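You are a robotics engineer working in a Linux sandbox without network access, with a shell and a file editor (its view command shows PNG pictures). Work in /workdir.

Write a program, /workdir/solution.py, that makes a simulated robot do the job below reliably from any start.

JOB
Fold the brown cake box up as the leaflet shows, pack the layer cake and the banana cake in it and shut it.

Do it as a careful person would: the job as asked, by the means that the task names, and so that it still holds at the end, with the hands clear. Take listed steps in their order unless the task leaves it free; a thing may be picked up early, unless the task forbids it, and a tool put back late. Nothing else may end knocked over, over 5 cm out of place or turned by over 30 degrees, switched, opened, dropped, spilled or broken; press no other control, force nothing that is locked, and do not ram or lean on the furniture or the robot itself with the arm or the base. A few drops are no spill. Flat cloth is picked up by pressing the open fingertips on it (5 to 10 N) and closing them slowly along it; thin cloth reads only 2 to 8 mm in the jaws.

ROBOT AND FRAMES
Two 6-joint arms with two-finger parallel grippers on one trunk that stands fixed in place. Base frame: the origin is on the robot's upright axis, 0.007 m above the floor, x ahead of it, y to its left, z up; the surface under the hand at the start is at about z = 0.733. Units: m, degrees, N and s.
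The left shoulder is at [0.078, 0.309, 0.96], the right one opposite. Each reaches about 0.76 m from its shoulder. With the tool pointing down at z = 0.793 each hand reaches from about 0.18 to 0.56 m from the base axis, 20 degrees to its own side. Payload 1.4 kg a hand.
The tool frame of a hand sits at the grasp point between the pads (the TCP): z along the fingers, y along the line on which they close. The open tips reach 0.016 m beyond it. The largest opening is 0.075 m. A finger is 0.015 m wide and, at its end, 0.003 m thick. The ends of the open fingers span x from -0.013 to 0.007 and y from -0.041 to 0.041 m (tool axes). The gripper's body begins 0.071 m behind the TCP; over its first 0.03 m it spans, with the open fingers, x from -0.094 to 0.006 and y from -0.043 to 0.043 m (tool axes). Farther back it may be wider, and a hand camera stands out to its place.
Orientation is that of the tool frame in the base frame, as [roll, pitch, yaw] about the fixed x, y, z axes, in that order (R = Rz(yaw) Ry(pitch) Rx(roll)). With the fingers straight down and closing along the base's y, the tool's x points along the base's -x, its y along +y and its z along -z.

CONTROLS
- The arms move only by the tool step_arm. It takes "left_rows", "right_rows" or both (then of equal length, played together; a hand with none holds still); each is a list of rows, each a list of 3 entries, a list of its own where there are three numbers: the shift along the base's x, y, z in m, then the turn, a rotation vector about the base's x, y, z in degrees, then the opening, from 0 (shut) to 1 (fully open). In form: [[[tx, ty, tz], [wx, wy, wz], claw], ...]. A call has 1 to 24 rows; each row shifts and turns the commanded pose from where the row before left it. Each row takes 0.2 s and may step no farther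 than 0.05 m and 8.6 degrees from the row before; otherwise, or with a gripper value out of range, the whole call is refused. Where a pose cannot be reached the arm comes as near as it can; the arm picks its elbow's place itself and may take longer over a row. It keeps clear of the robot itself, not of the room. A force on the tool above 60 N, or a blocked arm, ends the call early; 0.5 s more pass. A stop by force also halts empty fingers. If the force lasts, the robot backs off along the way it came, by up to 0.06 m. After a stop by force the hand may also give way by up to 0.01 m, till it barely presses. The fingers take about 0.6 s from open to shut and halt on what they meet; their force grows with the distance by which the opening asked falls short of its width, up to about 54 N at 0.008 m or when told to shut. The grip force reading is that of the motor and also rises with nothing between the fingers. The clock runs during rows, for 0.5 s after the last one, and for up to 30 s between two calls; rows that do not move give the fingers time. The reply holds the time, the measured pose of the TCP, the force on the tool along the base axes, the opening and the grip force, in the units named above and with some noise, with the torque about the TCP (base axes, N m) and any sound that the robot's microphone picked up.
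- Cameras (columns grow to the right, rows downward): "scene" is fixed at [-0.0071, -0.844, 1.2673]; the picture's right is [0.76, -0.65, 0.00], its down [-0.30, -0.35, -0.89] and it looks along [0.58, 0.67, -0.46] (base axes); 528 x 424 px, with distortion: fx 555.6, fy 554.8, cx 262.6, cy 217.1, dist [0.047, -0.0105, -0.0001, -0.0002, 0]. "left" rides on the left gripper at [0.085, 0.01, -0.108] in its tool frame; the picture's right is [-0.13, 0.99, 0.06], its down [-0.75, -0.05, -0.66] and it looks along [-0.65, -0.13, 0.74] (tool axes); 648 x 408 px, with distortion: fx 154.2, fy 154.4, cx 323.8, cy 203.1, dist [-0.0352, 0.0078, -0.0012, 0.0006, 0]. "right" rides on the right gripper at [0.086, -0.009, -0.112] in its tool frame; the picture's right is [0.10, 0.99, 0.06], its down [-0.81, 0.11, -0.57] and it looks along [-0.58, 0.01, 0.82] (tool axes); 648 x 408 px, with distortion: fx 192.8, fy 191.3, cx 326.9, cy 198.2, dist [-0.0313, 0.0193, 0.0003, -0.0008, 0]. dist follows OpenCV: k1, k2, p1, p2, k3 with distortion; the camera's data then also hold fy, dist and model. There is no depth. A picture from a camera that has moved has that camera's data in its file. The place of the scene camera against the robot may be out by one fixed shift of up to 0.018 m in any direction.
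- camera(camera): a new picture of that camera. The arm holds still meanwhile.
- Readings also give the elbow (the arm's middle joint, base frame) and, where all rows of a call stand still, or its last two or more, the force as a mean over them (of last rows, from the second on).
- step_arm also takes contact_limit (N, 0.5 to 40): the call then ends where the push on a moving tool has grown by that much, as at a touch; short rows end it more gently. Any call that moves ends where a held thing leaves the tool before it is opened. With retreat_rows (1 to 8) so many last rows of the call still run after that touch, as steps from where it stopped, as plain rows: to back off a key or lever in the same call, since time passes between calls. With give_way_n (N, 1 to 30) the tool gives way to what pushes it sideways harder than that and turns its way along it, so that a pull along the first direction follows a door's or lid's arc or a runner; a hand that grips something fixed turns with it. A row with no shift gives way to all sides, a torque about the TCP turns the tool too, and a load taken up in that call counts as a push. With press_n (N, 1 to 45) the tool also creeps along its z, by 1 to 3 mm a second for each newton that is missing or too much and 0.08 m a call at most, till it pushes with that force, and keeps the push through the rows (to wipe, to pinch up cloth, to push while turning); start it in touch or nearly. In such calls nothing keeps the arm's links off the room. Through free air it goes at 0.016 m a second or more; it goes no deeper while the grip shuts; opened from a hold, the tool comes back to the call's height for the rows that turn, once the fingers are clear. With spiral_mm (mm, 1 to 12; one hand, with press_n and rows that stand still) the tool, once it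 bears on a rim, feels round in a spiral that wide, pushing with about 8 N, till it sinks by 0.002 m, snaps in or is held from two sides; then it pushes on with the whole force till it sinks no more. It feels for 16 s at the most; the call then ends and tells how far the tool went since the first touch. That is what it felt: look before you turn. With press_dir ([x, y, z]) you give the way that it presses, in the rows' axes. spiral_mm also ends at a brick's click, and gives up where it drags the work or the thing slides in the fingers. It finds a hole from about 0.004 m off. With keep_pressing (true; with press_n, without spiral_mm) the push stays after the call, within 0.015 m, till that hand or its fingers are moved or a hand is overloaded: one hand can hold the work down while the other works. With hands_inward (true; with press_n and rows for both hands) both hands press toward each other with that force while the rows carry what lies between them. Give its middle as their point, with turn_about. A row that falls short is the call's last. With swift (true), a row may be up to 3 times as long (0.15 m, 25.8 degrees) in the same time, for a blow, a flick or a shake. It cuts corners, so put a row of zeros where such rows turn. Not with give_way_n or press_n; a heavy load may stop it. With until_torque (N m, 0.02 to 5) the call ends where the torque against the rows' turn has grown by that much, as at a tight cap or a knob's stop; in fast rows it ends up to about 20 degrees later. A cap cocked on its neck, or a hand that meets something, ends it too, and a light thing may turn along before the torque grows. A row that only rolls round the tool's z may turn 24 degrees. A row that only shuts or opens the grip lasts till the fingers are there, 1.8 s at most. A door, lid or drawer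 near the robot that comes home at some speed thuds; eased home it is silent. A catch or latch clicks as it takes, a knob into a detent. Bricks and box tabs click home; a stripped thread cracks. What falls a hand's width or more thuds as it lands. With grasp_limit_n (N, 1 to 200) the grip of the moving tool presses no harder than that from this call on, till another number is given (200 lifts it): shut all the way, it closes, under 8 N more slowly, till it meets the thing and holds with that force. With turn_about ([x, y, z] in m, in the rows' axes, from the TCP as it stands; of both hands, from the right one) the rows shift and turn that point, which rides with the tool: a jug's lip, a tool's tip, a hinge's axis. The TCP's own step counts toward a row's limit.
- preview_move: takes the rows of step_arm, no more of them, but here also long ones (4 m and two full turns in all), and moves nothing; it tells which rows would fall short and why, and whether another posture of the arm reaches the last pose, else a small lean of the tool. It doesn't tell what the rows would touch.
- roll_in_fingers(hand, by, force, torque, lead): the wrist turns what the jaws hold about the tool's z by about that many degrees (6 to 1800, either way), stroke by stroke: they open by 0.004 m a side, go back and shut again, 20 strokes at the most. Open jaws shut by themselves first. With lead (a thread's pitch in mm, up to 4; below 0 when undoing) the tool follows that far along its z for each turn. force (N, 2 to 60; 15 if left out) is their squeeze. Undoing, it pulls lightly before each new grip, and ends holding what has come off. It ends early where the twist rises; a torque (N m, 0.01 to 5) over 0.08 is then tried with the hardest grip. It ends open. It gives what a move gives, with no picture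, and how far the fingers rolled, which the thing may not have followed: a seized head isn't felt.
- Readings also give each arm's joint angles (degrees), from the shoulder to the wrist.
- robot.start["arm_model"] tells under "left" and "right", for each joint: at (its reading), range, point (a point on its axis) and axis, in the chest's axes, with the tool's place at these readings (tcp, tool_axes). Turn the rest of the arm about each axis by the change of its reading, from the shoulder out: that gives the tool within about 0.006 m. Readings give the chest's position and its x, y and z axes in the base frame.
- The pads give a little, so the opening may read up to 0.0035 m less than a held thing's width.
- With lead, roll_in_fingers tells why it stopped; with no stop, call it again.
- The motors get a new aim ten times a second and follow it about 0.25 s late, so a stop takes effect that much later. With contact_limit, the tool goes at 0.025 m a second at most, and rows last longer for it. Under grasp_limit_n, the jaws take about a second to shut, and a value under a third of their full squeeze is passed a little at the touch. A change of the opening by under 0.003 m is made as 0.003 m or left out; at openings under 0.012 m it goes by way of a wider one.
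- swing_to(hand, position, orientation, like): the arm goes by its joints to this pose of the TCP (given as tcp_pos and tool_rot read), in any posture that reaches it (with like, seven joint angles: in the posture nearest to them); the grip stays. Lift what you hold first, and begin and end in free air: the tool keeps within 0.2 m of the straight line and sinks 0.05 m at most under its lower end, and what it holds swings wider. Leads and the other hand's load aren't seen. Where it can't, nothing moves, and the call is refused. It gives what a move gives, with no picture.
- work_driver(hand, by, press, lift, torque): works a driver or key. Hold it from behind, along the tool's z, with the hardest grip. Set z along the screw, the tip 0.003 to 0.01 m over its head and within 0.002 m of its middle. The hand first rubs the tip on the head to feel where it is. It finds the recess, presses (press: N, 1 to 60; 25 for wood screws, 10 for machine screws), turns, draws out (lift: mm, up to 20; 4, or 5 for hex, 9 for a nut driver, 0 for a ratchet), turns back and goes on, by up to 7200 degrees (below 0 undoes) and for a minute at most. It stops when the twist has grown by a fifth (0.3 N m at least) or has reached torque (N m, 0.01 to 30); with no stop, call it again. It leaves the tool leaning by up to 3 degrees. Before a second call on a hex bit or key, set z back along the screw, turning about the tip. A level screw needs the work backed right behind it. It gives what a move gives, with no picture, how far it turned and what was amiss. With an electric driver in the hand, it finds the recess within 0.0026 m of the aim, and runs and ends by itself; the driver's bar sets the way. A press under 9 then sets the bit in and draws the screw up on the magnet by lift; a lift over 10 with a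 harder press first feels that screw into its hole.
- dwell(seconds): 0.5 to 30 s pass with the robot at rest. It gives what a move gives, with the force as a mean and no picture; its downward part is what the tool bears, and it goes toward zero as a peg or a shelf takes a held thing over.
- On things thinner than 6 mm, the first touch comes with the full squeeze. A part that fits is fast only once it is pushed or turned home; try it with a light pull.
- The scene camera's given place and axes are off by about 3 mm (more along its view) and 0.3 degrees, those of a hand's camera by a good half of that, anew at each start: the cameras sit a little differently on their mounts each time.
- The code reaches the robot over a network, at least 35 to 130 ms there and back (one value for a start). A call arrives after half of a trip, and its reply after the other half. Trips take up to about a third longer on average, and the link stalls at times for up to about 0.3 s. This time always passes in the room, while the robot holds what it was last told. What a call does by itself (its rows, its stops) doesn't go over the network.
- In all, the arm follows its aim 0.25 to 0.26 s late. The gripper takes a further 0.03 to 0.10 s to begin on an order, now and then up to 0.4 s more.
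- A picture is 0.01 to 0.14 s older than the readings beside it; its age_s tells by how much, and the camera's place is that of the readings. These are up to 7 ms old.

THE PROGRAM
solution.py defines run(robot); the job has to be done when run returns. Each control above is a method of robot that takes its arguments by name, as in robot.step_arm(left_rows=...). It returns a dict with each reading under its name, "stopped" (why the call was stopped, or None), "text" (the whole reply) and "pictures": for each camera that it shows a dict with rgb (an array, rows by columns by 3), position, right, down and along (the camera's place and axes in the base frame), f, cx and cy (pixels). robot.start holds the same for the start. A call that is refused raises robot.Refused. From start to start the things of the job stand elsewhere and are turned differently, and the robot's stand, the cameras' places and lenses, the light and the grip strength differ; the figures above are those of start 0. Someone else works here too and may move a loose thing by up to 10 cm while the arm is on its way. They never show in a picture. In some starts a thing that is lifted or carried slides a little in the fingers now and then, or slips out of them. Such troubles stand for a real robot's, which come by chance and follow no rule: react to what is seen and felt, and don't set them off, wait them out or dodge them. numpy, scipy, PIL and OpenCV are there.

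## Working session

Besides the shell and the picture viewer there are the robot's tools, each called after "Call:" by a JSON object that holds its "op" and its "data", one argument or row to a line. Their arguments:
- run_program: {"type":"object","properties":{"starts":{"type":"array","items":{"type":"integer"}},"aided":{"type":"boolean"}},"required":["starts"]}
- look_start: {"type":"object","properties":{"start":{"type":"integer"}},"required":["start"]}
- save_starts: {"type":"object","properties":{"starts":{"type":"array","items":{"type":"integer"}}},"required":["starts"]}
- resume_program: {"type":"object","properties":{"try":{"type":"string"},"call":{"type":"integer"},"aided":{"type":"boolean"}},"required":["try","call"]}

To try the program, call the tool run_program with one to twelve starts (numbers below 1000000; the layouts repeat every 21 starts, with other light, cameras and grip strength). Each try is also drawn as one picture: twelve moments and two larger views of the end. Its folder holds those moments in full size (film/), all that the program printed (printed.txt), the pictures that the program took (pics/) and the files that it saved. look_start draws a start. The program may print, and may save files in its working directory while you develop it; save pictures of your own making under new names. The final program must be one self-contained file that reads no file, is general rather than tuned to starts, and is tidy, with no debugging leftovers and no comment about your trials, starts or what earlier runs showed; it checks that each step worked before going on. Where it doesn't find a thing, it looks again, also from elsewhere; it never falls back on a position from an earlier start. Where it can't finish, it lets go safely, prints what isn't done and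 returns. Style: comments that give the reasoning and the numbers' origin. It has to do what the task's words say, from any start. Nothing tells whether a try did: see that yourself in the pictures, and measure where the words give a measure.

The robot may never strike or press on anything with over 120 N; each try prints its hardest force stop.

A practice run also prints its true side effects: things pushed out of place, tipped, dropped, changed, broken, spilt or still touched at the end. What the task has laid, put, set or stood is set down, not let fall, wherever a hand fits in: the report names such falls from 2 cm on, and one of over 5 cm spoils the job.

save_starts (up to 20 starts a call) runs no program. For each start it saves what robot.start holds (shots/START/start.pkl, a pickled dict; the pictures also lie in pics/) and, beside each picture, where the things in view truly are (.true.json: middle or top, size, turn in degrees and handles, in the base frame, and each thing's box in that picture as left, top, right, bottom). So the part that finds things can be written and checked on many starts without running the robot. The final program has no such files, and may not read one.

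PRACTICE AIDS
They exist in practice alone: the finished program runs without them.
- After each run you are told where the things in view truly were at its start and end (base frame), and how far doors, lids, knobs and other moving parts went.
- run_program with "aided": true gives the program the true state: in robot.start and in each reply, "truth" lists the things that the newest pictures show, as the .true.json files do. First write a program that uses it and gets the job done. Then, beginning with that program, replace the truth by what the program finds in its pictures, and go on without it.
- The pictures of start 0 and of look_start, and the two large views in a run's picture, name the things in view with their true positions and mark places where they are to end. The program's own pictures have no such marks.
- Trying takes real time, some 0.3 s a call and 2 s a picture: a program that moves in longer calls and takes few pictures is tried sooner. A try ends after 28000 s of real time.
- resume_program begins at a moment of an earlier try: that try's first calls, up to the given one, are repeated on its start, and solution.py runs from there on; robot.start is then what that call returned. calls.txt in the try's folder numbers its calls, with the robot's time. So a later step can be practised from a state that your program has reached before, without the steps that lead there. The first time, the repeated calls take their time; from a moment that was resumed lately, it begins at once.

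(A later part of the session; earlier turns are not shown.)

View /tmp/a.png

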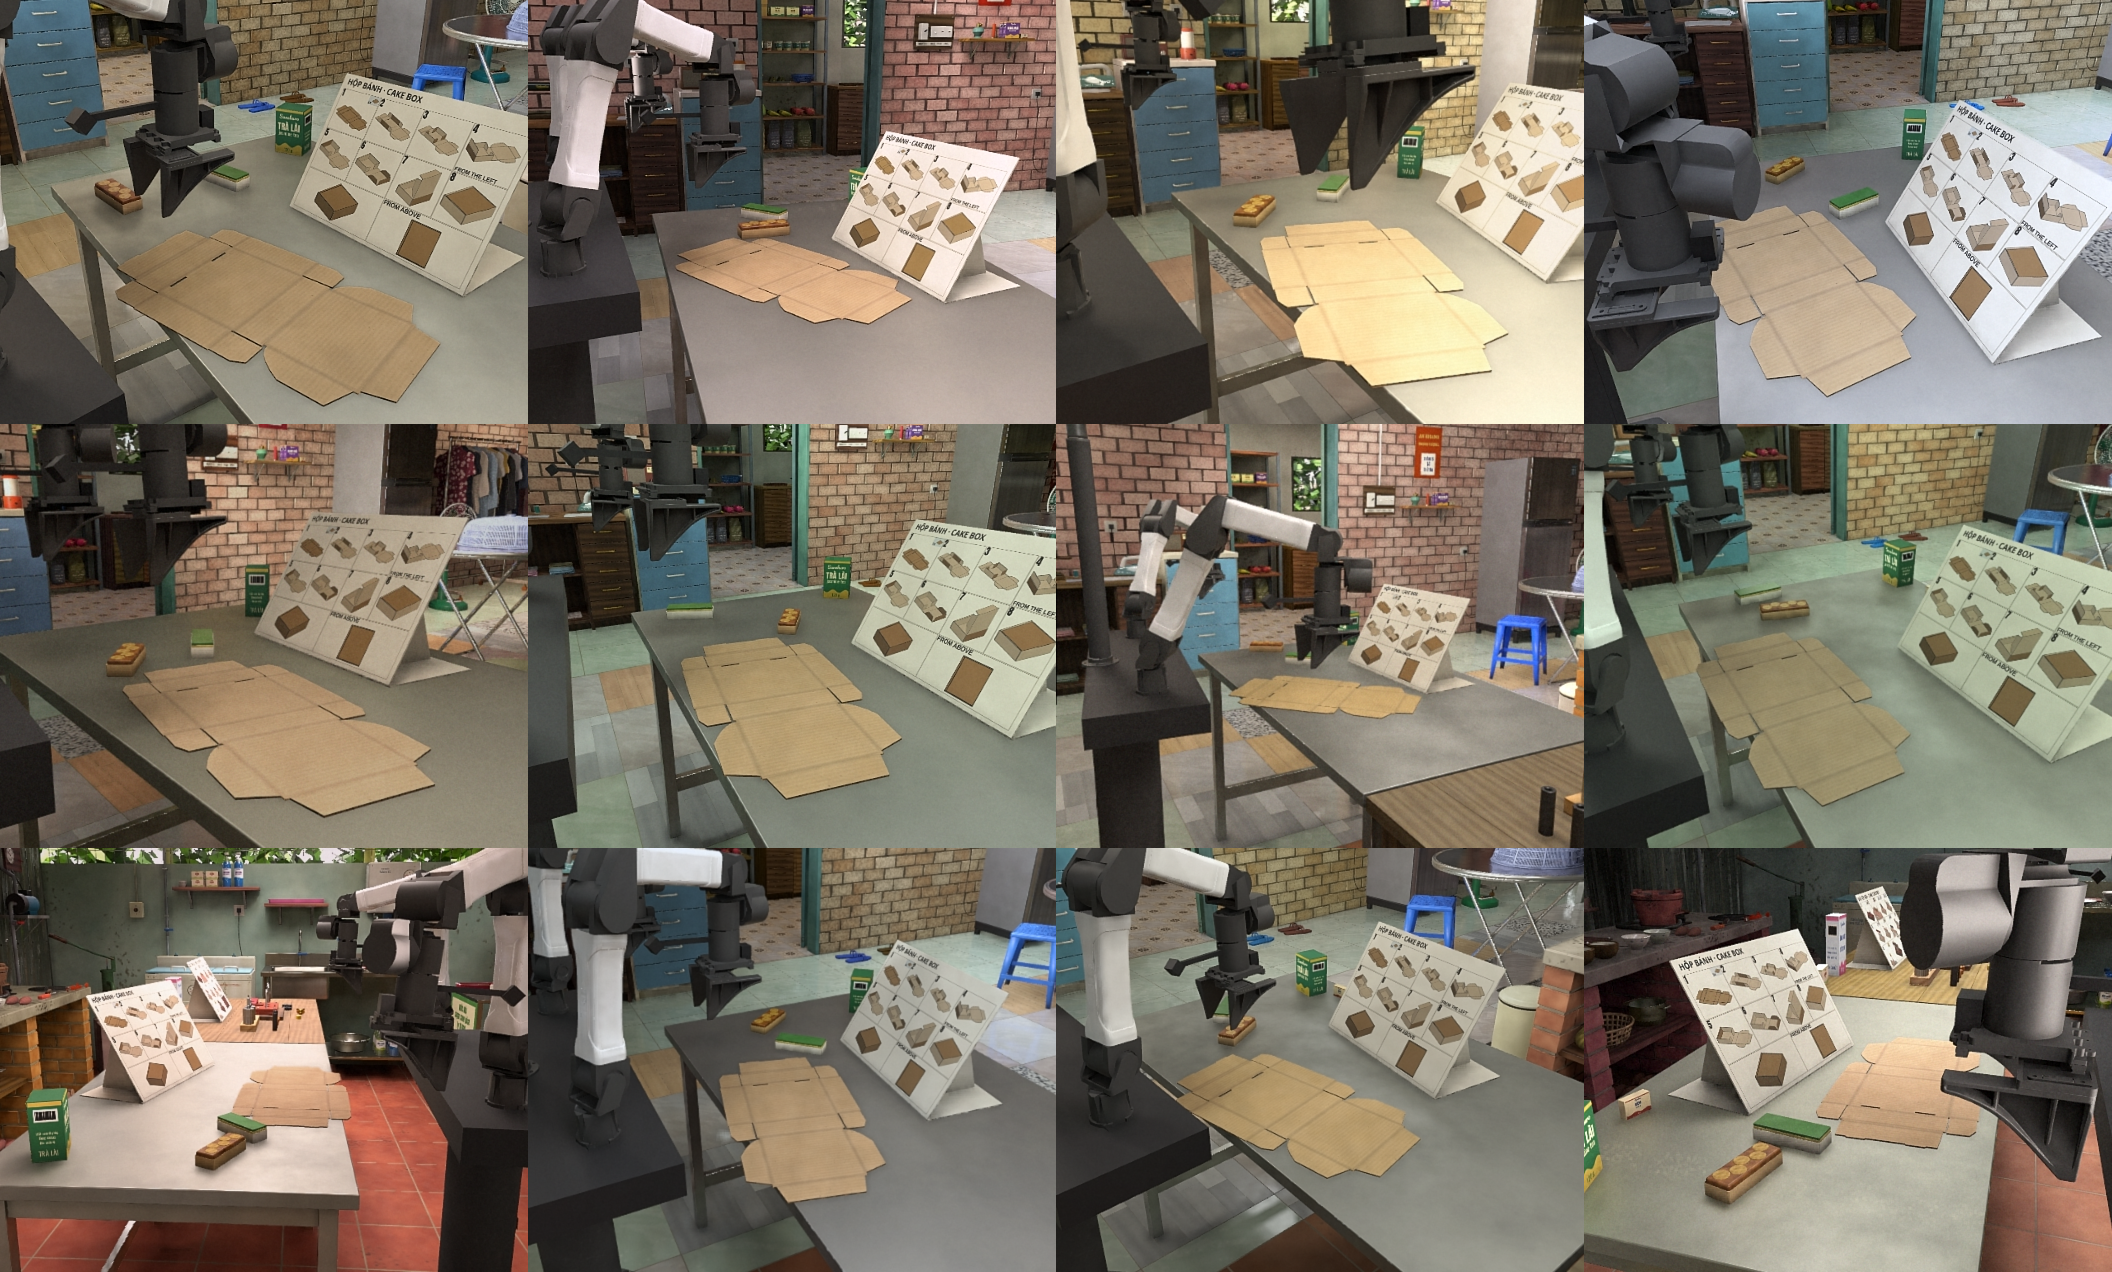

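View /tmp/b.png

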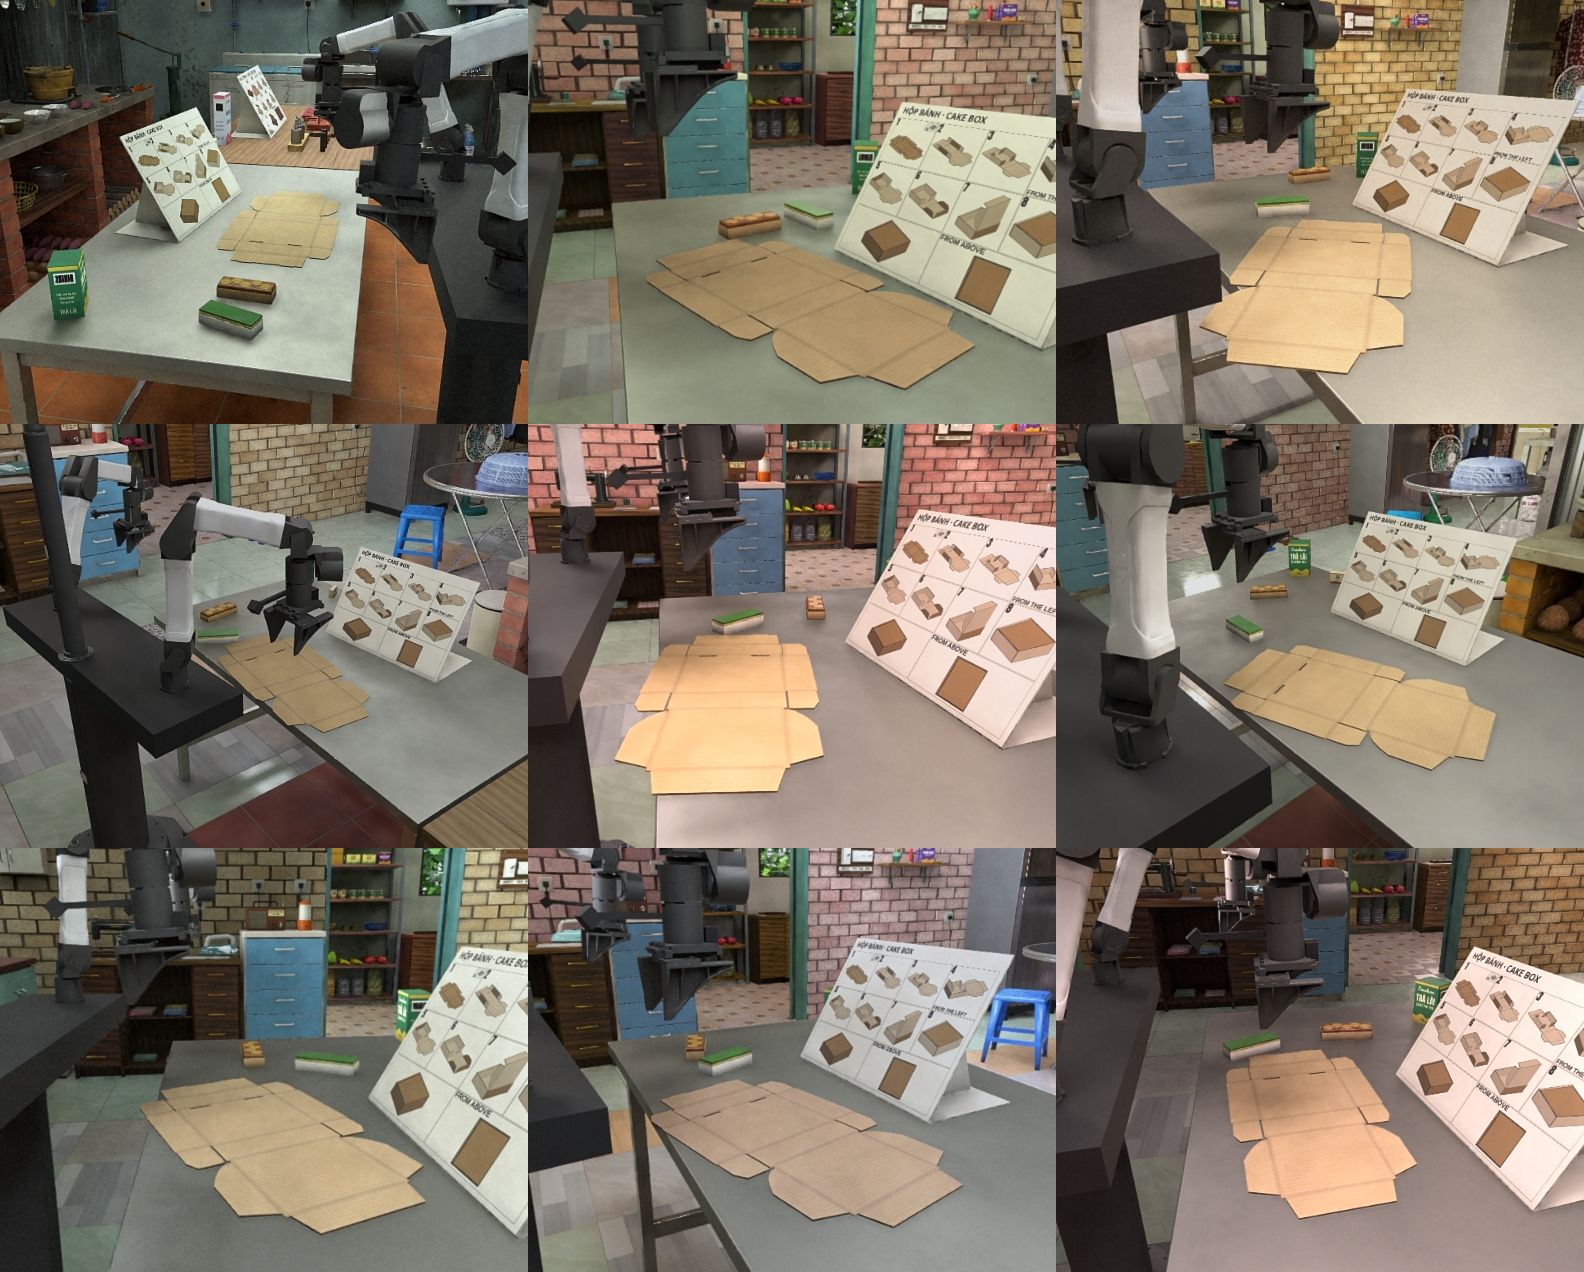

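```bash
cd /workdir; pip list 2>/dev/null | head -60; which gcc g++ cc clang; cat > solution.py <<'EOF'
import numpy as np, pickle, time
from scipy.spatial.transform import Rotation as Rot
def run(robot):
    print(robot.start.keys())
    print(robot.start.get('truth'))
    t=time.time()
    r=robot.step_arm(right_rows=[[[0.02,-0.005,0.006],[0,0,0],1]]*8)
    print(time.time()-t, r.keys(), r['pictures'].keys()); print(r['text']); print(r.get('truth'))
    t=time.time()
    r=robot.camera(camera='right'); print(time.time()-t,r.keys()); print(r['text'])
    r=robot.step_arm(right_rows=[[[0.015,0.01,0.0],[0,-5,0],1]]*7)
    print(r['text'])
    r=robot.camera(camera='right')
    r=robot.camera(camera='scene')
    r=robot.preview_move(right_rows=[[[0.3,0.01,0.0],[0,-5,0],1]])
    print(r)
    r=robot.step_arm(right_rows=[[[-0.015,-0.02,0.0],[0,8,0],0]]*7)
    print(r['text'])
    r=robot.camera(camera='right')
    r=robot.camera(camera='scene')
EOF
```

```text
which: no gcc in (/usr/local/sbin:/usr/local/bin:/usr/sbin:/usr/bin:/sbin:/bin)
which: no g++ in (/usr/local/sbin:/usr/local/bin:/usr/sbin:/usr/bin:/sbin:/bin)
which: no cc in (/usr/local/sbin:/usr/local/bin:/usr/sbin:/usr/bin:/sbin:/bin)
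which: no clang in (/usr/local/sbin:/usr/local/bin:/usr/sbin:/usr/bin:/sbin:/bin)
```

Call:
{"op": "run_program", "data": {
  "starts": [0],
  "aided": true
}}

```text
start 0: the program ran to its end; ended at 6 s after 9 calls; force stops 0; side effects: none; picture: runs/003_start0/film.png
truly, at the start (base frame, m): brown cake box middle [0.466, -0.208, 0.734], turned -168.0 degrees; layer cake middle [0.714, 0.145, 0.75], turned 99.0 degrees; brown cake box inside top [0.466, -0.21, 0.736], turned -168.0 degrees; banana cake middle [0.474, 0.204, 0.75], turned 91.0 degrees; brown cake box right side middle [0.35, -0.232, 0.734], turned to 0.0 degrees (shut 90.0, open 0.0); brown cake box right front ear middle [0.329, -0.127, 0.734], turned to -0.0 degrees (shut 90.0, open 0.0); brown cake box right back ear middle [0.372, -0.338, 0.734], turned to 0.0 degrees (shut 90.0, open 0.0); brown cake box front wall middle [0.444, -0.102, 0.734], turned to -0.0 degrees (shut 90.0, open 0.0); brown cake box wall top middle [0.438, -0.073, 0.734], turned to -0.0 degrees (shut 90.0, open 0.0); brown cake box back wall middle [0.488, -0.315, 0.734], turned to -0.0 degrees (shut 90.0, open 0.0); brown cake box inner wall middle [0.432, -0.044, 0.734], turned to -0.0 degrees (shut 90.0, open 0.0); brown cake box right lid wing middle [0.404, -0.44, 0.734], turned to 0.0 degrees (shut 90.0, open 0.0); brown cake box left side middle [0.582, -0.185, 0.734], turned to 0.0 degrees (shut 90.0, open 0.0); brown cake box lid middle [0.509, -0.415, 0.734], turned to 0.0 degrees (shut 90.0, open 0.0); brown cake box left front ear middle [0.56, -0.079, 0.734], turned to -0.0 degrees (shut 90.0, open 0.0); brown cake box left back ear middle [0.603, -0.29, 0.734], turned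 to 0.0 degrees (shut 90.0, open 0.0)
truly, at the end (base frame, m): brown cake box middle [0.466, -0.208, 0.734], turned -168.0 degrees; layer cake middle [0.714, 0.145, 0.75], turned 99.0 degrees; brown cake box inside top [0.466, -0.21, 0.736], turned -168.0 degrees; banana cake middle [0.474, 0.204, 0.75], turned 91.0 degrees; brown cake box back wall middle [0.488, -0.315, 0.734], turned to -0.0 degrees (shut 90.0, open 0.0); brown cake box left side middle [0.582, -0.185, 0.734], turned to 0.0 degrees (shut 90.0, open 0.0); brown cake box left back ear middle [0.603, -0.29, 0.734], turned to 0.0 degrees (shut 90.0, open 0.0); brown cake box right side middle [0.35, -0.232, 0.734], turned to 0.0 degrees (shut 90.0, open 0.0); brown cake box front wall middle [0.444, -0.102, 0.734], turned to -0.0 degrees (shut 90.0, open 0.0); brown cake box right back ear middle [0.372, -0.338, 0.734], turned to 0.0 degrees (shut 90.0, open 0.0); brown cake box lid middle [0.509, -0.415, 0.734], turned to 0.0 degrees (shut 90.0, open 0.0); brown cake box left front ear middle [0.56, -0.079, 0.734], turned to -0.0 degrees (shut 90.0, open 0.0); brown cake box wall top middle [0.438, -0.073, 0.734], turned to -0.0 degrees (shut 90.0, open 0.0); brown cake box left lid wing middle [0.615, -0.397, 0.734], turned to 0.0 degrees (shut 90.0, open 0.0); brown cake box right front ear middle [0.329, -0.127, 0.734], turned to -0.0 degrees (shut 90.0, open 0.0); brown cake box inner wall middle [0.432, -0.044, 0.734], turned to -0.0 degrees (shut 90.0, open 0.0)
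truly, parts that move: brown cake box right side turns from 90 (shut) to 0 (open) degrees: 0 at the start, 0 to 0 on the way, 0 at the end; brown cake box right front ear turns from 90 (shut) to 0 (open) degrees: -0 at the start, -0 to -0 on the way, -0 at the end; brown cake box right back ear turns from 90 (shut) to 0 (open) degrees: 0 at the start, 0 to 0 on the way, 0 at the end; brown cake box front wall turns from 90 (shut) to 0 (open) degrees: -0 at the start, -0 to -0 on the way, -0 at the end; brown cake box wall top turns from 90 (shut) to 0 (open) degrees: -0 at the start, -0 to -0 on the way, -0 at the end; brown cake box back wall turns from 90 (shut) to 0 (open) degrees: -0 at the start, -0 to -0 on the way, -0 at the end; brown cake box inner wall turns from 90 (shut) to 0 (open) degrees: -0 at the start, -0 to -0 on the way, -0 at the end; brown cake box right lid wing turns from 90 (shut) to 0 (open) degrees: 0 at the start, 0 to 0 on the way, 0 at the end
315, 0.734], 'moves': 'turns', 'axis': [-0.98, -0.2, 0.0], 'pivot': [0.483, -0.288, 0.734], 'now': -0.0, 'shut_open': [90.0, 0.0]}, {'name': 'brown cake box wall top', 'centre': [0.438, -0.073, 0.734], 'moves': 'turns', 'axis': [0.98, 0.2, 0.0], 'pivot': [0.439, -0.077, 0.734], 'now': -0.0, 'shut_open': [90.0, 0.0]}, {'name': 'brown cake box inner wall', 'centre': [0.432, -0.044, 0.734], 'handles': [[0.429, -0.027, 0.734]], 'moves': 'turns', 'axis': [0.98, 0.2, 0.0], 'pivot': [0.438, -0.07, 0.734], 'now': -0.0, 'shut_open': [90.0, 0.0]}, {'name': 'brown cake box right side', 'centre': [0.35, -0.232, 0.734], 'moves': 'turns', 'axis': [-0.2, 0.98, 0.0], 'pivot': [0.377, -0.227, 0.734], 'now': 0.0, 'shut_open': [90.0, 0.0]}, {'name': 'brown cake box right front ear', 'centre': [0.329, -0.127, 0.734], 'handles':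 [[0.329, -0.104, 0.734]], 'moves': 'turns', 'axis': [0.98, 0.2, 0.0], 'pivot': [0.334, -0.156, 0.734], 'now': -0.0, 'shut_open': [90.0, 0.0]}, {'name': 'leaflet', 'centre': [0.829, -0.271, 0.866], 'size': [0.42, 0.193, 0.265], 'yaw': -92.0, 'tilt': 0, 'foot_top_z': [0.733, 0.998]}, {'name': 'brown cake box left lid wing', 'centre': [0.615, -0.397, 0.734], 'handles': [[0.633, -0.406, 0.734]], 'moves': 'turns', 'axis': [0.2, -0.98, 0.0], 'pivot': [0.594, -0.398, 0.734], 'now': 0.0, 'shut_open': [90.0, 0.0]}, {'name': 'brown cake box right back ear', 'centre': [0.372, -0.338, 0.734], 'handles': [[0.381, -0.359, 0.734]], 'moves': 'turns', 'axis': [-0.98, -0.2, 0.0], 'pivot': [0.366, -0.309, 0.734], 'now': 0.0, 'shut_open': [90.0, 0.0]}], 'pictures': {}}
time_s: 5.4
left_tcp_pos: [0.2784, 0.4391, 0.9891]
left_tool_rot: [179.3, 0.2, -179.8]
left_wrist_force: [-0.3, 0.2, -0.2]
left_wrist_torque: [0.01, 0.01, 0.01]
left_grip_width: 0.0749
left_grip_force: 0.0
left_joint angles: [-27.7, 4.9, 0.0, 97.3, 77.2, 90.6, -27.5]
left_elbow: [0.098, 0.32, 1.223]
right_tcp_pos: [0.4991, -0.2464, 0.9772]
right_tool_rot: [179.5, 8.0, 179.6]
right_wrist_force: [-10.7, -0.1, -4.2]
right_wrist_torque: [-0.01, -0.12, -0.09]
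right_grip_width: 0.0
right_grip_force: 37.8
right_joint angles: [6.4, 47.2, 0.0, 37.7, 87.1, 90.4, 6.8]
right_elbow: [0.2718, -0.2761, 1.1389]
right hand out of reach, approached as far as the arm can: row 4 (row 4: joint 4 at its end (1 is at the shoulder); short by 0.011 m and 4.0 degrees)
right joints allow a turn about the tool's z of: [110.0, -130.0]
chest position: [0.0, 0.0001, 0.9599]
chest axes: [[1.0, 0.0, 0.0], [0.0, 1.0, 0.0], [0.0, 0.0, 1.0]]
```

```bash
cd /workdir; ls -R runs/003_start0; cat runs/003_start0/calls.txt; cut -c1-1200 runs/003_start0/printed.txt | grep -v '^left_\|^chest' | head -70
```

```text
runs/003_start0:
calls.txt
film
film.png
pics
printed.txt
solution.py

runs/003_start0/film:
00_0s.png
01_0s.png
02_4s.png
03_4s.png
04_4s.png
05_4s.png
06_6s.png
07_6s.png
08_6s.png
09_6s.png
10_6s.png
11_6s.png

runs/003_start0/pics:
000_left.json
000_left.png
000_right.json
000_right.png
000_scene.json
000_scene.png
002_right.json
002_right.png
004_right.json
004_right.png
005_scene.json
005_scene.png
008_right.json
008_right.png
009_scene.json
009_scene.png
1 1.8 s step_arm
2 1.8 s camera
3 3.9 s step_arm
4 4.0 s camera
5 4.0 s camera
6 4.1 s preview_move
7 5.4 s step_arm
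8 5.7 s camera
9 5.8 s camera
dict_keys(['stopped', 'text', 'time_s', 'left_tcp_pos', 'left_tool_rot', 'left_wrist_force', 'left_wrist_torque', 'left_grip_width', 'left_grip_force', 'left_joint angles', 'left_elbow', 'right_tcp_pos', 'right_tool_rot', 'right_wrist_force', 'right_wrist_torque', 'right_grip_width', 'right_grip_force', 'right_joint angles', 'right_elbow', 'chest position', 'chest axes', 'truth', 'pictures', 'arm_model'])
[{'name': 'brown cake box', 'centre': [0.466, -0.208, 0.734], 'size': [0.183, 0.163, 0.003], 'yaw': -168.0, 'tilt': 0, 'foot_top_z': [0.733, 0.736]}, {'name': 'layer cake', 'centre': [0.714, 0.145, 0.75], 'size': [0.128, 0.047, 0.033], 'yaw': 99.0, 'tilt': 0, 'foot_top_z': [0.733, 0.766]}, {'name': 'brown cake box inside', 'top': [0.466, -0.21, 0.736], 'size': [0.156, 0.126], 'yaw': -168.0}, {'name': 'banana cake', 'centre': [0.474, 0.204, 0.75], 'size': [0.128, 0.047, 0.033], 'yaw': 91.0, 'tilt': 0, 'foot_top_z': [0.733, 0.766]}, {'name': 'brown cake box right side', 'centre': [0.35, -0.232, 0.734], 'moves': 'turns', 'axis': [-0.2, 0.98, 0.0], 'pivot': [0.377, -0.227, 0.734], 'now': 0.0, 'shut_open': [90.0, 0.0]}, {'name': 'brown cake box right front ear', 'centre': [0.329, -0.127, 0.734], 'handles': [[0.329, -0.104, 0.734]], 'moves': 'turns', 'axis': [0.98, 0.2, 0.0], 'pivot': [0.334, -0.156, 0.734], 'now': -0.0, 'shut_open': [90.0, 0.0]}, {'name': 'brown cake box right back ear', 'centre': [0.372, -0.338, 0.734], 'handles': [[0.381, -0.359, 0.734]], 'moves': 'turns', 'axis': [-0.98, -0.2, 0.0], 'pivot': [0.366, -0.309, 0.734], 'now': 0.0, 'shut_open': [90.0, 0.0]}, {'name': 'bro
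0.85992431640625 dict_keys(['stopped', 'text', 'time_s', 'left_tcp_pos', 'left_tool_rot', 'left_wrist_force', 'left_wrist_torque', 'left_grip_width', 'left_grip_force', 'left_joint angles', 'left_elbow', 'right_tcp_pos', 'right_tool_rot', 'right_wrist_force', 'right_wrist_torque', 'right_grip_width', 'right_grip_force', 'right_joint angles', 'right_elbow', 'right hand out of reach, approached as far as the arm can', "right joints allow a turn about the tool's z of", 'chest position', 'chest axes', 'truth', 'pictures']) dict_keys([])
time_s: 1.8
right_tcp_pos: [0.4455, -0.2465, 0.9791]
right_tool_rot: [179.6, 0.6, 179.9]
right_wrist_force: [-7.6, -1.3, -3.4]
right_wrist_torque: [0.02, -0.06, -0.03]
right_grip_width: 0.0749
right_grip_force: 0.1
right_joint angles: [7.0, 38.2, 0.0, 53.6, 87.6, 89.7, 7.1]
right_elbow: [0.2421, -0.2778, 1.167]
right hand out of reach, approached as far as the arm can: row 6 (row 6: joint 4 at its end (1 is at the shoulder); short by 0.005 m and 0.0 degrees)
right joints allow a turn about the tool's z of: [110.0, -130.0]
[{'name': 'brown cake box', 'centre': [0.466, -0.208, 0.734], 'size': [0.183, 0.163, 0.003], 'yaw': -168.0, 'tilt': 0, 'foot_top_z': [0.733, 0.736]}, {'name': 'layer cake', 'centre': [0.714, 0.145, 0.75], 'size': [0.128, 0.047, 0.033], 'yaw': 99.0, 'tilt': 0, 'foot_top_z': [0.733, 0.766]}, {'name': 'brown cake box inside', 'top': [0.466, -0.21, 0.736], 'size': [0.156, 0.126], 'yaw': -168.0}, {'name': 'banana cake', 'centre': [0.474, 0.204, 0.75], 'size': [0.128, 0.047, 0.033], 'yaw': 91.0, 'tilt': 0, 'foot_top_z': [0.733, 0.766]}, {'name': 'brown cake box back wall', 'centre': [0.488, -0.315, 0.734], 'moves': 'turns', 'axis': [-0.98, -0.2, 0.0], 'pivot': [0.483, -0.288, 0.734], 'now': -0.0, 'shut_open': [90.0, 0.0]}, {'name':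 'brown cake box right side', 'centre': [0.35, -0.232, 0.734], 'moves': 'turns', 'axis': [-0.2, 0.98, 0.0], 'pivot': [0.377, -0.227, 0.734], 'now': 0.0, 'shut_open': [90.0, 0.0]}, {'name': 'brown cake box right back ear', 'centre': [0.372, -0.338, 0.734], 'handles': [[0.381, -0.359, 0.734]], 'moves': 'turns', 'axis': [-0.98, -0.2, 0.0], 'pivot': [0.366, -0.309, 0.734], 'now': 0.0, 'shut_open': [90.0, 0.0]}, {'name': 'brown cake box front wall', 'centre': [0.444
0.621917724609375 dict_keys(['stopped', 'text', 'taken', 'truth', 'pictures'])
taken
time_s: 3.9
right_tcp_pos: [0.5496, -0.1748, 0.9756]
right_tool_rot: [179.5, 35.0, 180.0]
right_wrist_force: [8.7, 3.0, 2.9]
right_wrist_torque: [-0.05, 0.08, -0.07]
right_grip_width: 0.0749
right_grip_force: 0.1
right_joint angles: [16.0, 30.5, 0.0, 70.8, 44.6, 98.6, 13.2]
right_elbow: [0.2079, -0.2569, 1.1872]
right joints allow a turn about the tool's z of: [100.0, -130.0]
{'stopped': None, 'text': "right hand would fall short: row 1 (row 1: the arm can't take that pose from this posture; short by 0.219 m and 4.0 degrees; no clear posture reaches the last pose from here)", 'right hand would fall short': "row 1 (row 1: the arm can't take that pose from this posture; short by 0.219 m and 4.0 degrees; no clear posture reaches the last pose from here)", 'truth': [{'name': 'brown cake box', 'centre': [0.466, -0.208, 0.734], 'size': [0.183, 0.163, 0.003], 'yaw': -168.0, 'tilt': 0, 'foot_top_z': [0.733, 0.736]}, {'name': 'layer cake', 'centre': [0.714, 0.145, 0.75], 'size': [0.128, 0.047, 0.033], 'yaw': 99.0, 'tilt': 0, 'foot_top_z': [0.733, 0.766]}, {'name': 'brown cake box inside', 'top': [0.466, -0.21, 0.736], 'size': [0.156, 0.126], 'yaw': -168.0}, {'name': 'banana cake', 'centre': [0.474, 0.204, 0.75], 'size': [0.128, 0.047, 0.033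], 'yaw': 91.0, 'tilt': 0, 'foot_top_z': [0.733, 0.766]}, {'name': 'brown cake box left side', 'centre': [0.582, -0.185, 0.734], 'moves': 'turns', 'axis': [0.2, -0.98, 0.0], 'pivot': [0.556, -0.19, 0.734], 'now': 0.0, 'shut_open': [90.0, 0.0]}, {'name': 'brown cake box left front ear', 'centre': [0.56, -0.079, 0.734], 'handles
time_s: 5.4
right_tcp_pos: [0.4991, -0.2464, 0.9772]
right_tool_rot: [179.5, 8.0, 179.6]
right_wrist_force: [-10.7, -0.1, -4.2]
right_wrist_torque: [-0.01, -0.12, -0.09]
right_grip_width: 0.0
right_grip_force: 37.8
right_joint angles: [6.4, 47.2, 0.0, 37.7, 87.1, 90.4, 6.8]
right_elbow: [0.2718, -0.2761, 1.1389]
right hand out of reach, approached as far as the arm can: row 4 (row 4: joint 4 at its end (1 is at the shoulder); short by 0.011 m and 4.0 degrees)
right joints allow a turn about the tool's z of: [110.0, -130.0]
```

View /workdir/runs/003_start0/film.png

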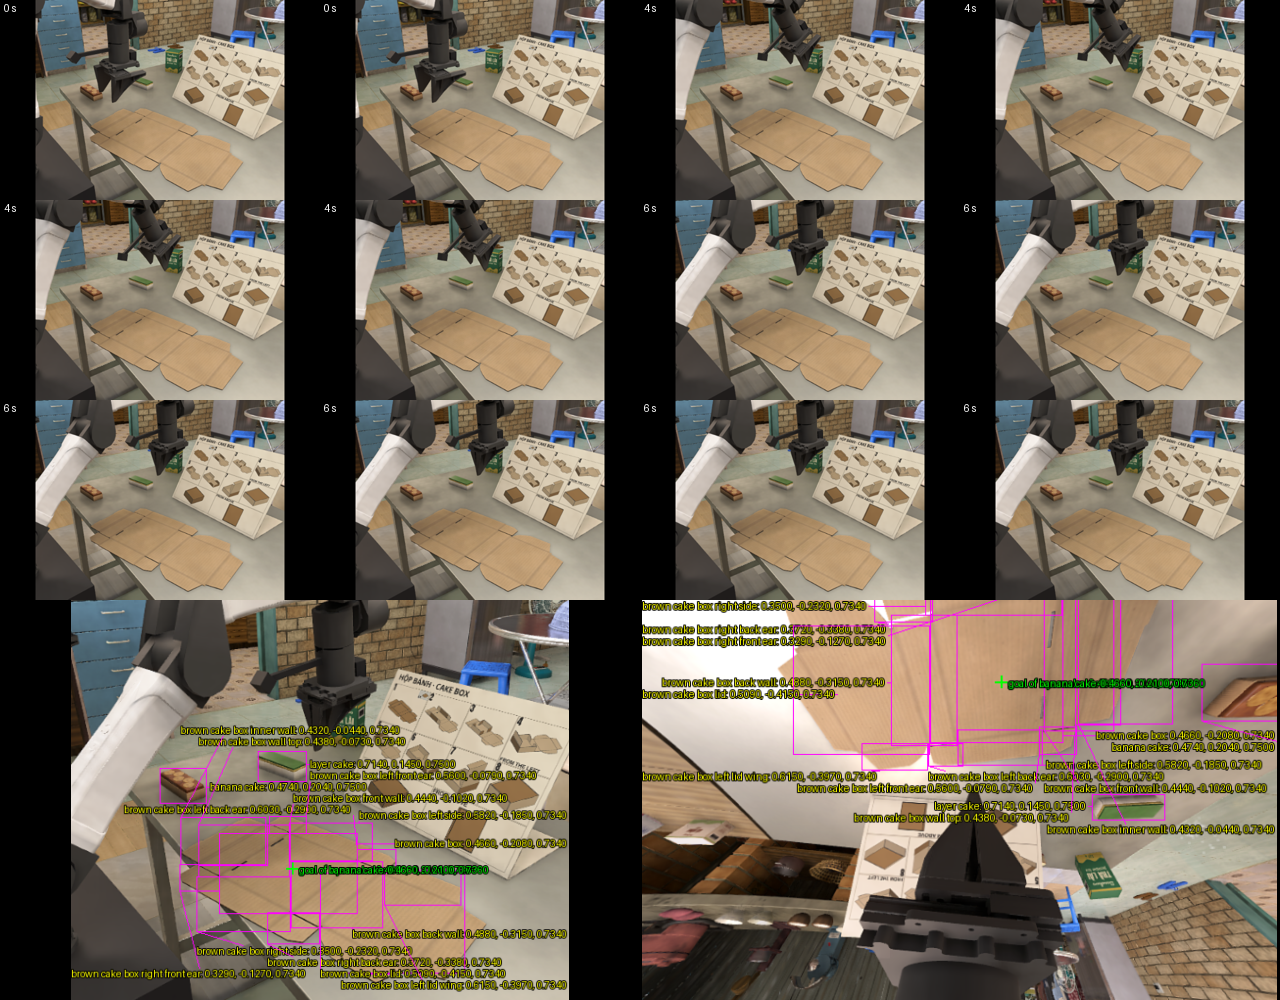

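```bash
cd /workdir; python3 -c "
from PIL import Image
W=Image.new('RGB',(1296,1632))
for i,n in enumerate(['002_right','004_right']):
    W.paste(Image.open(f'runs/003_start0/pics/{n}.png').rotate(180).resize((1296,816),Image.BICUBIC),(0,816*i))
W.save('/tmp/a.png')
"
python3 - <<'EOF'
import json,pickle,numpy as np,collections
acc=collections.defaultdict(list)
for s in range(40):
    th={}
    for c in ['scene','left','right']:
        d=json.load(open(f'/workdir/shots/{s}/pics/000_{c}.true.json'))
        for x in d['things']: th[x['name']]=x
    b=th['brown cake box']; c=np.array(b['centre'])
    v=np.array(th['brown cake box inner wall']['centre'])-np.array(th['brown cake box lid']['centre']); v[2]=0; v/=np.linalg.norm(v)
    u=np.array([v[1],-v[0],0]); R=np.array([u,v,[0,0,1]])
    for n,x in th.items():
        if n.startswith('brown'):
            for k in ['centre','pivot','top']:
                if k in x: acc[n,k].append(R@(np.array(x[k])-c))
            if 'handles' in x: acc[n,'handle'].append(R@(np.array(x['handles'][0])-c))
    st=pickle.load(open(f'/workdir/shots/{s}/start.pkl','rb'))
    if s<21: print(s,[ (round(p['f']),p['rgb'].shape[:2],p['model']) for p in st['pictures'].values()], st['left_tcp_pos'],st['right_tcp_pos'])
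for k,v in sorted(acc.items()): print(k[0][15:],k[1],len(v),np.round(np.mean(v,0)*1000,1),np.round(np.std(v,0)*1000,1))
EOF
```

```text
0 [(556, (424, 528), 'radial'), (193, (408, 648), 'radial'), (154, (408, 648), 'radial')] [0.2783, 0.4392, 0.9891] [0.3305, -0.2165, 0.9444]
1 [(574, (424, 528), 'radial'), (160, (408, 648), 'radial'), (237, (408, 648), 'radial')] [0.2557, 0.4717, 0.9966] [0.3121, -0.1213, 0.9601]Traceback (most recent call last):
  File "<stdin>", line 9, in <module>
KeyError: 'brown cake box inner wall'
```

View /tmp/a.png

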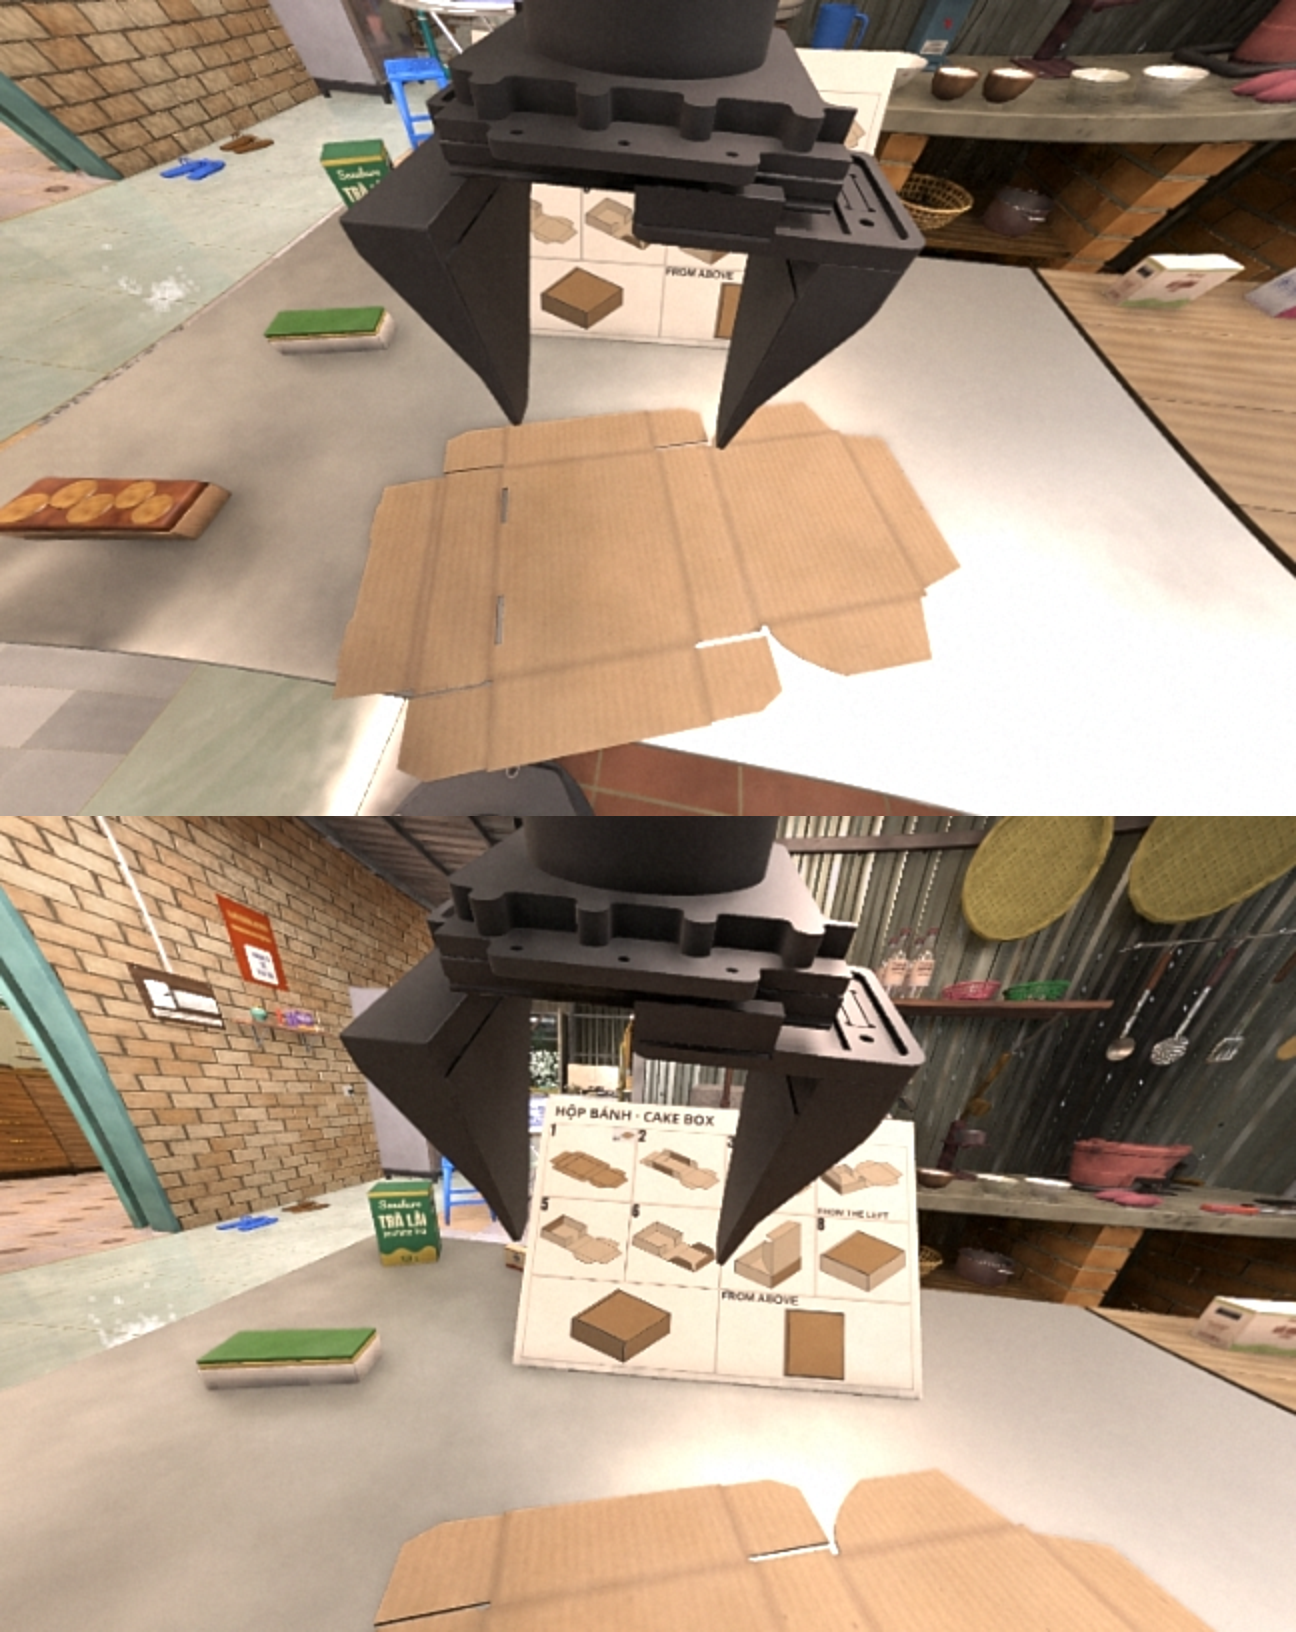

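```bash
cd /workdir; mkdir -p dev; cat > dev/common.py <<'EOF'
import json,pickle,numpy as np
def truth(s):
    th={}
    for c in ['scene','left','right']:
        d=json.load(open(f'/workdir/shots/{s}/pics/000_{c}.true.json'))
        for x in d['things']: th[x['name'].replace('brown cake box ','')]=x
    return th
def start(s): return pickle.load(open(f'/workdir/shots/{s}/start.pkl','rb'))
def boxframe(th):
    c=np.array(th['brown cake box']['centre'])
    v=np.array(th['front wall']['centre'])-np.array(th['lid']['centre']); v[2]=0; v/=np.linalg.norm(v)
    u=np.array([v[1],-v[0],0]); return c,np.array([u,v,[0,0,1]]).T
EOF
cd dev; python3 - <<'EOF'
from common import *
import collections
acc=collections.defaultdict(list)
for s in range(40):
    th=truth(s)
    try: c,R=boxframe(th)
    except KeyError: continue
    for n,x in th.items():
        if 'cake' not in n:
            for k in ['centre','pivot','top']:
                if k in x: acc[n,k].append(R.T@(np.array(x[k])-c))
            if 'handles' in x: acc[n,'handle'].append(R.T@(np.array(x['handles'][0])-c))
    st=start(s)
    if s<21: print(s,[ (round(p['f']),p['model'][:3]) for p in st['pictures'].values()], st['left_tcp_pos'],st['right_tcp_pos'])
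for k,v in sorted(acc.items()): print(k[0],k[1],len(v),np.round(np.mean(v,0)*1000,1),np.round(np.std(v,0)*1000,1))
EOF
```

```text
0 [(556, 'rad'), (193, 'rad'), (154, 'rad')] [0.2783, 0.4392, 0.9891] [0.3305, -0.2165, 0.9444]
1 [(574, 'rad'), (160, 'rad'), (237, 'rad')] [0.2557, 0.4717, 0.9966] [0.3121, -0.1213, 0.9601]
4 [(585, 'rad'), (186, 'rad'), (192, 'rad')] [0.3047, 0.1343, 0.9599] [0.3419, -0.1977, 0.9597]
5 [(463, 'rad'), (185, 'rad'), (234, 'rad')] [0.2609, 0.4668, 0.9746] [0.2983, -0.1502, 1.0108]
7 [(467, 'rad'), (188, 'rad'), (198, 'rad')] [0.2414, 0.4903, 0.9573] [0.2569, -0.0945, 1.0138]
9 [(568, 'rad'), (161, 'rad'), (192, 'rad')] [0.2712, 0.4534, 0.9497] [0.291, -0.1654, 1.0028]
10 [(585, 'rad'), (152, 'rad'), (180, 'rad')] [0.3619, 0.4794, 0.9453] [0.3127, -0.2435, 0.9454]
13 [(556, 'rad'), (218, 'rad'), (146, 'rad')] [0.3142, 0.1117, 0.9477] [0.3222, -0.2287, 1.0033]
14 [(493, 'rad'), (266, 'rad'), (172, 'rad')] [0.2943, 0.4059, 0.952] [0.3187, -0.2337, 0.9538]
16 [(483, 'rad'), (187, 'rad'), (184, 'rad')] [0.2865, 0.4272, 0.9619] [0.3227, -0.2224, 0.9593]
18 [(533, 'rad'), (193, 'rad'), (202, 'rad')] [0.281, 0.4415, 0.9561] [0.3173, -0.2285, 0.958]
19 [(534, 'rad'), (184, 'rad'), (169, 'rad')] [0.3089, 0.3651, 0.955] [0.2696, -0.3273, 0.9586]
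20 [(468, 'rad'), (197, 'rad'), (183, 'rad')] [0.3512, 0.496, 0.9443] [0.3872, -0.233, 0.9434]
back wall centre 24 [ 1.000e-01 -1.084e+02  0.000e+00] [0.3 0.4 0. ]
back wall pivot 24 [  0.1 -81.5   0. ] [0.3 0.4 0. ]
front wall centre 24 [  0.2 108.3   0. ] [0.3 0.4 0. ]
front wall pivot 24 [ 0.2 81.6  0. ] [0.4 0.5 0. ]
inner wall centre 23 [  0.3 167.5   0. ] [0.4 0.3 0. ]
inner wall handle 23 [  0.2 185.8   0. ] [0.3 0.4 0. ]
inner wall pivot 23 [  0.2 141.3   0. ] [0.4 0.4 0. ]
inside top 24 [ 0.2 -1.7  1.5] [0.4 0.5 0.5]
left back ear centre 24 [ 118.2 -107.6    0. ] [0.4 0.3 0. ]
left back ear handle 24 [ 107.6 -130.1    0. ] [0.4 0.3 0. ]
left back ear pivot 24 [118.9 -78.2   0. ] [0.5 0.3 0. ]
left front ear centre 20 [118.1 107.5   0. ] [0.3 0.6 0. ]
left front ear handle 20 [107.8 130.    0. ] [0.3 0.4 0. ]
left front ear pivot 20 [119.   78.2   0. ] [0.3 0.4 0. ]
left lid wing centre 2 [ 107.4 -214.4    0. ] [0.4 0.4 0. ]
left lid wing handle 2 [ 124.1 -227.     0. ] [0.3 0.1 0. ]
left lid wing pivot 2 [  87.2 -211.3    0. ] [0.2 0.5 0. ]
left side centre 24 [118.3  -0.    0. ] [0.5 0.4 0. ]
left side pivot 24 [91.6  0.1  0. ] [0.3 0.4 0. ]
lid centre 24 [ 2.000e-01 -2.113e+02  0.000e+00] [0.3 0.4 0. ]
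lid pivot 24 [ 1.000e-01 -1.345e+02  0.000e+00] [0.4 0.5 0. ]
lid flap centre 3 [-2.000e-01 -3.095e+02  0.000e+00] [0.6 0.4 0. ]
lid flap handle 3 [-2.000e-01 -3.244e+02  0.000e+00] [0.2 0.3 0. ]
lid flap pivot 3 [  -0.4 -287.2    0. ] [0.7 0.2 0. ]
right back ear centre 24 [-117.9 -107.5    0. ] [0.4 0.4 0. ]
right back ear handle 24 [-113.6 -130.2    0. ] [0.3 0.5 0. ]
right back ear pivot 24 [-118.5  -78.2    0. ] [0.5 0.4 0. ]
right front ear centre 24 [-117.9  107.6    0. ] [0.3 0.4 0. ]
right front ear handle 24 [-113.5  130.2    0. ] [0.4 0.4 0. ]
right front ear pivot 24 [-118.6   78.4    0. ] [0.4 0.4 0. ]
right lid wing centre 24 [-107.3 -214.5    0. ] [0.5 0.3 0. ]
right lid wing handle 24 [-123.9 -226.9    0. ] [0.5 0.4 0. ]
right lid wing pivot 24 [ -86.8 -211.5    0. ] [0.6 0.4 0. ]
right side centre 24 [-118.     0.2    0. ] [0.3 0.5 0. ]
right side pivot 24 [-91.2   0.    0. ] [0.4 0.3 0. ]
wall top centre 24 [1.000e-01 1.382e+02 0.000e+00] [0.4 0.4 0. ]
wall top pivot 24 [1.000e-01 1.345e+02 0.000e+00] [0.3 0.4 0. ]
```

```bash
cd /workdir/dev; cat >> common.py <<'EOF'
import cv2
def project(cam,P):
    P=np.asarray(P,float); d=P-cam['position']
    z=d@cam['along']; x=d@cam['right']/z; y=d@cam['down']/z
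    k1,k2,p1,p2,k3=cam['dist']; r2=x*x+y*y; f=1+k1*r2+k2*r2*r2+k3*r2**3
    xd=x*f+2*p1*x*y+p2*(r2+2*x*x); yd=y*f+p1*(r2+2*y*y)+2*p2*x*y
    return np.stack([cam['cx']+cam['f']*xd,cam['cy']+cam['fy']*yd],-1)
EOF
python3 - <<'EOF'
from common import *
S=2.5
vv,uu=np.meshgrid(np.arange(220,-360,-1/S),np.arange(170,-170,-1/S))
ims=[]
for s in [0,17,21,26,30,31,32,7,5,20,9,10,13,2]:
    th=truth(s)
    try: c,R=boxframe(th)
    except KeyError: continue
    cam=start(s)['pictures']['scene']
    P=c+(np.stack([uu,vv,0*uu+1.5],-1)/1000)@R.T
    px=project(cam,P).astype(np.float32)
    im=cv2.remap(cam['rgb'],px[...,0],px[...,1],cv2.INTER_CUBIC).astype(np.float32)
    f=(im[...,0]-im[...,2])/(im.sum(-1)+1); 
    if not ims: ref=f; ims.append(im); continue
    W=np.eye(3,dtype=np.float32)
    try:
        for g in (51,21,5):
            cc,W=cv2.findTransformECC(ref,f,W,cv2.MOTION_HOMOGRAPHY,(3,60,1e-5),None,g)
    except Exception as e: print(s,'fail'); continue
    print(s,round(cc,3),np.round(W[:2].ravel(),3))
    if cc>0.9: ims.append(cv2.warpPerspective(im,W,im.shape[1::-1],flags=cv2.WARP_INVERSE_MAP|cv2.INTER_CUBIC))
m=np.mean(ims,0); m=np.clip((m-m.mean())*2+140,0,255).astype(np.uint8)
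for v in range(-350,221,50):
    x=int((220-v)*S); cv2.line(m,(x,0),(x,12),(0,0,255)); cv2.putText(m,str(v),(x+2,22),0,0.4,(0,0,255))
for u in range(-150,151,50):
    y=int((170-u)*S); cv2.line(m,(0,y),(12,y),(0,0,255)); cv2.putText(m,str(u),(14,y),0,0.4,(0,0,255))
cv2.imwrite('/tmp/a.png',m[...,::-1])
EOF
```

```text
30 0.926 [ 1.0070e+00  1.3000e-02 -6.2805e+01 -5.0000e-03  1.0030e+00 -3.3537e+01]
31 0.939 [ 9.8300e-01  8.0000e-03 -1.2556e+01 -7.0000e-03  9.9800e-01  1.8250e+00]
32 0.947 [ 1.0050e+00 -4.0000e-03 -2.0688e+01  7.0000e-03  9.9400e-01 -5.1415e+01]
7 0.911 [ 1.0050e+00 -3.0000e-03 -4.4797e+01  6.0000e-03  9.9200e-01 -4.2470e+00]
5 0.931 [ 9.8100e-01  1.0000e-03  1.7664e+01 -8.0000e-03  9.8500e-01  6.2280e+00]
20 0.936 [ 1.0170e+00  2.7000e-02 -6.5804e+01 -3.0000e-03  1.0140e+00 -3.2316e+01]
9 0.932 [ 9.9100e-01 -5.0000e-03 -6.9980e+00  1.0000e-03  9.9000e-01 -3.5516e+01]
10 0.952 [ 9.8000e-01  1.0000e-03 -1.0119e+01 -1.3000e-02  9.9000e-01  1.4716e+01]
13 0.896 [ 9.23000e-01 -1.62000e-01  1.36256e+02  1.40000e-02  8.79000e-01
 -3.80200e+00]
```

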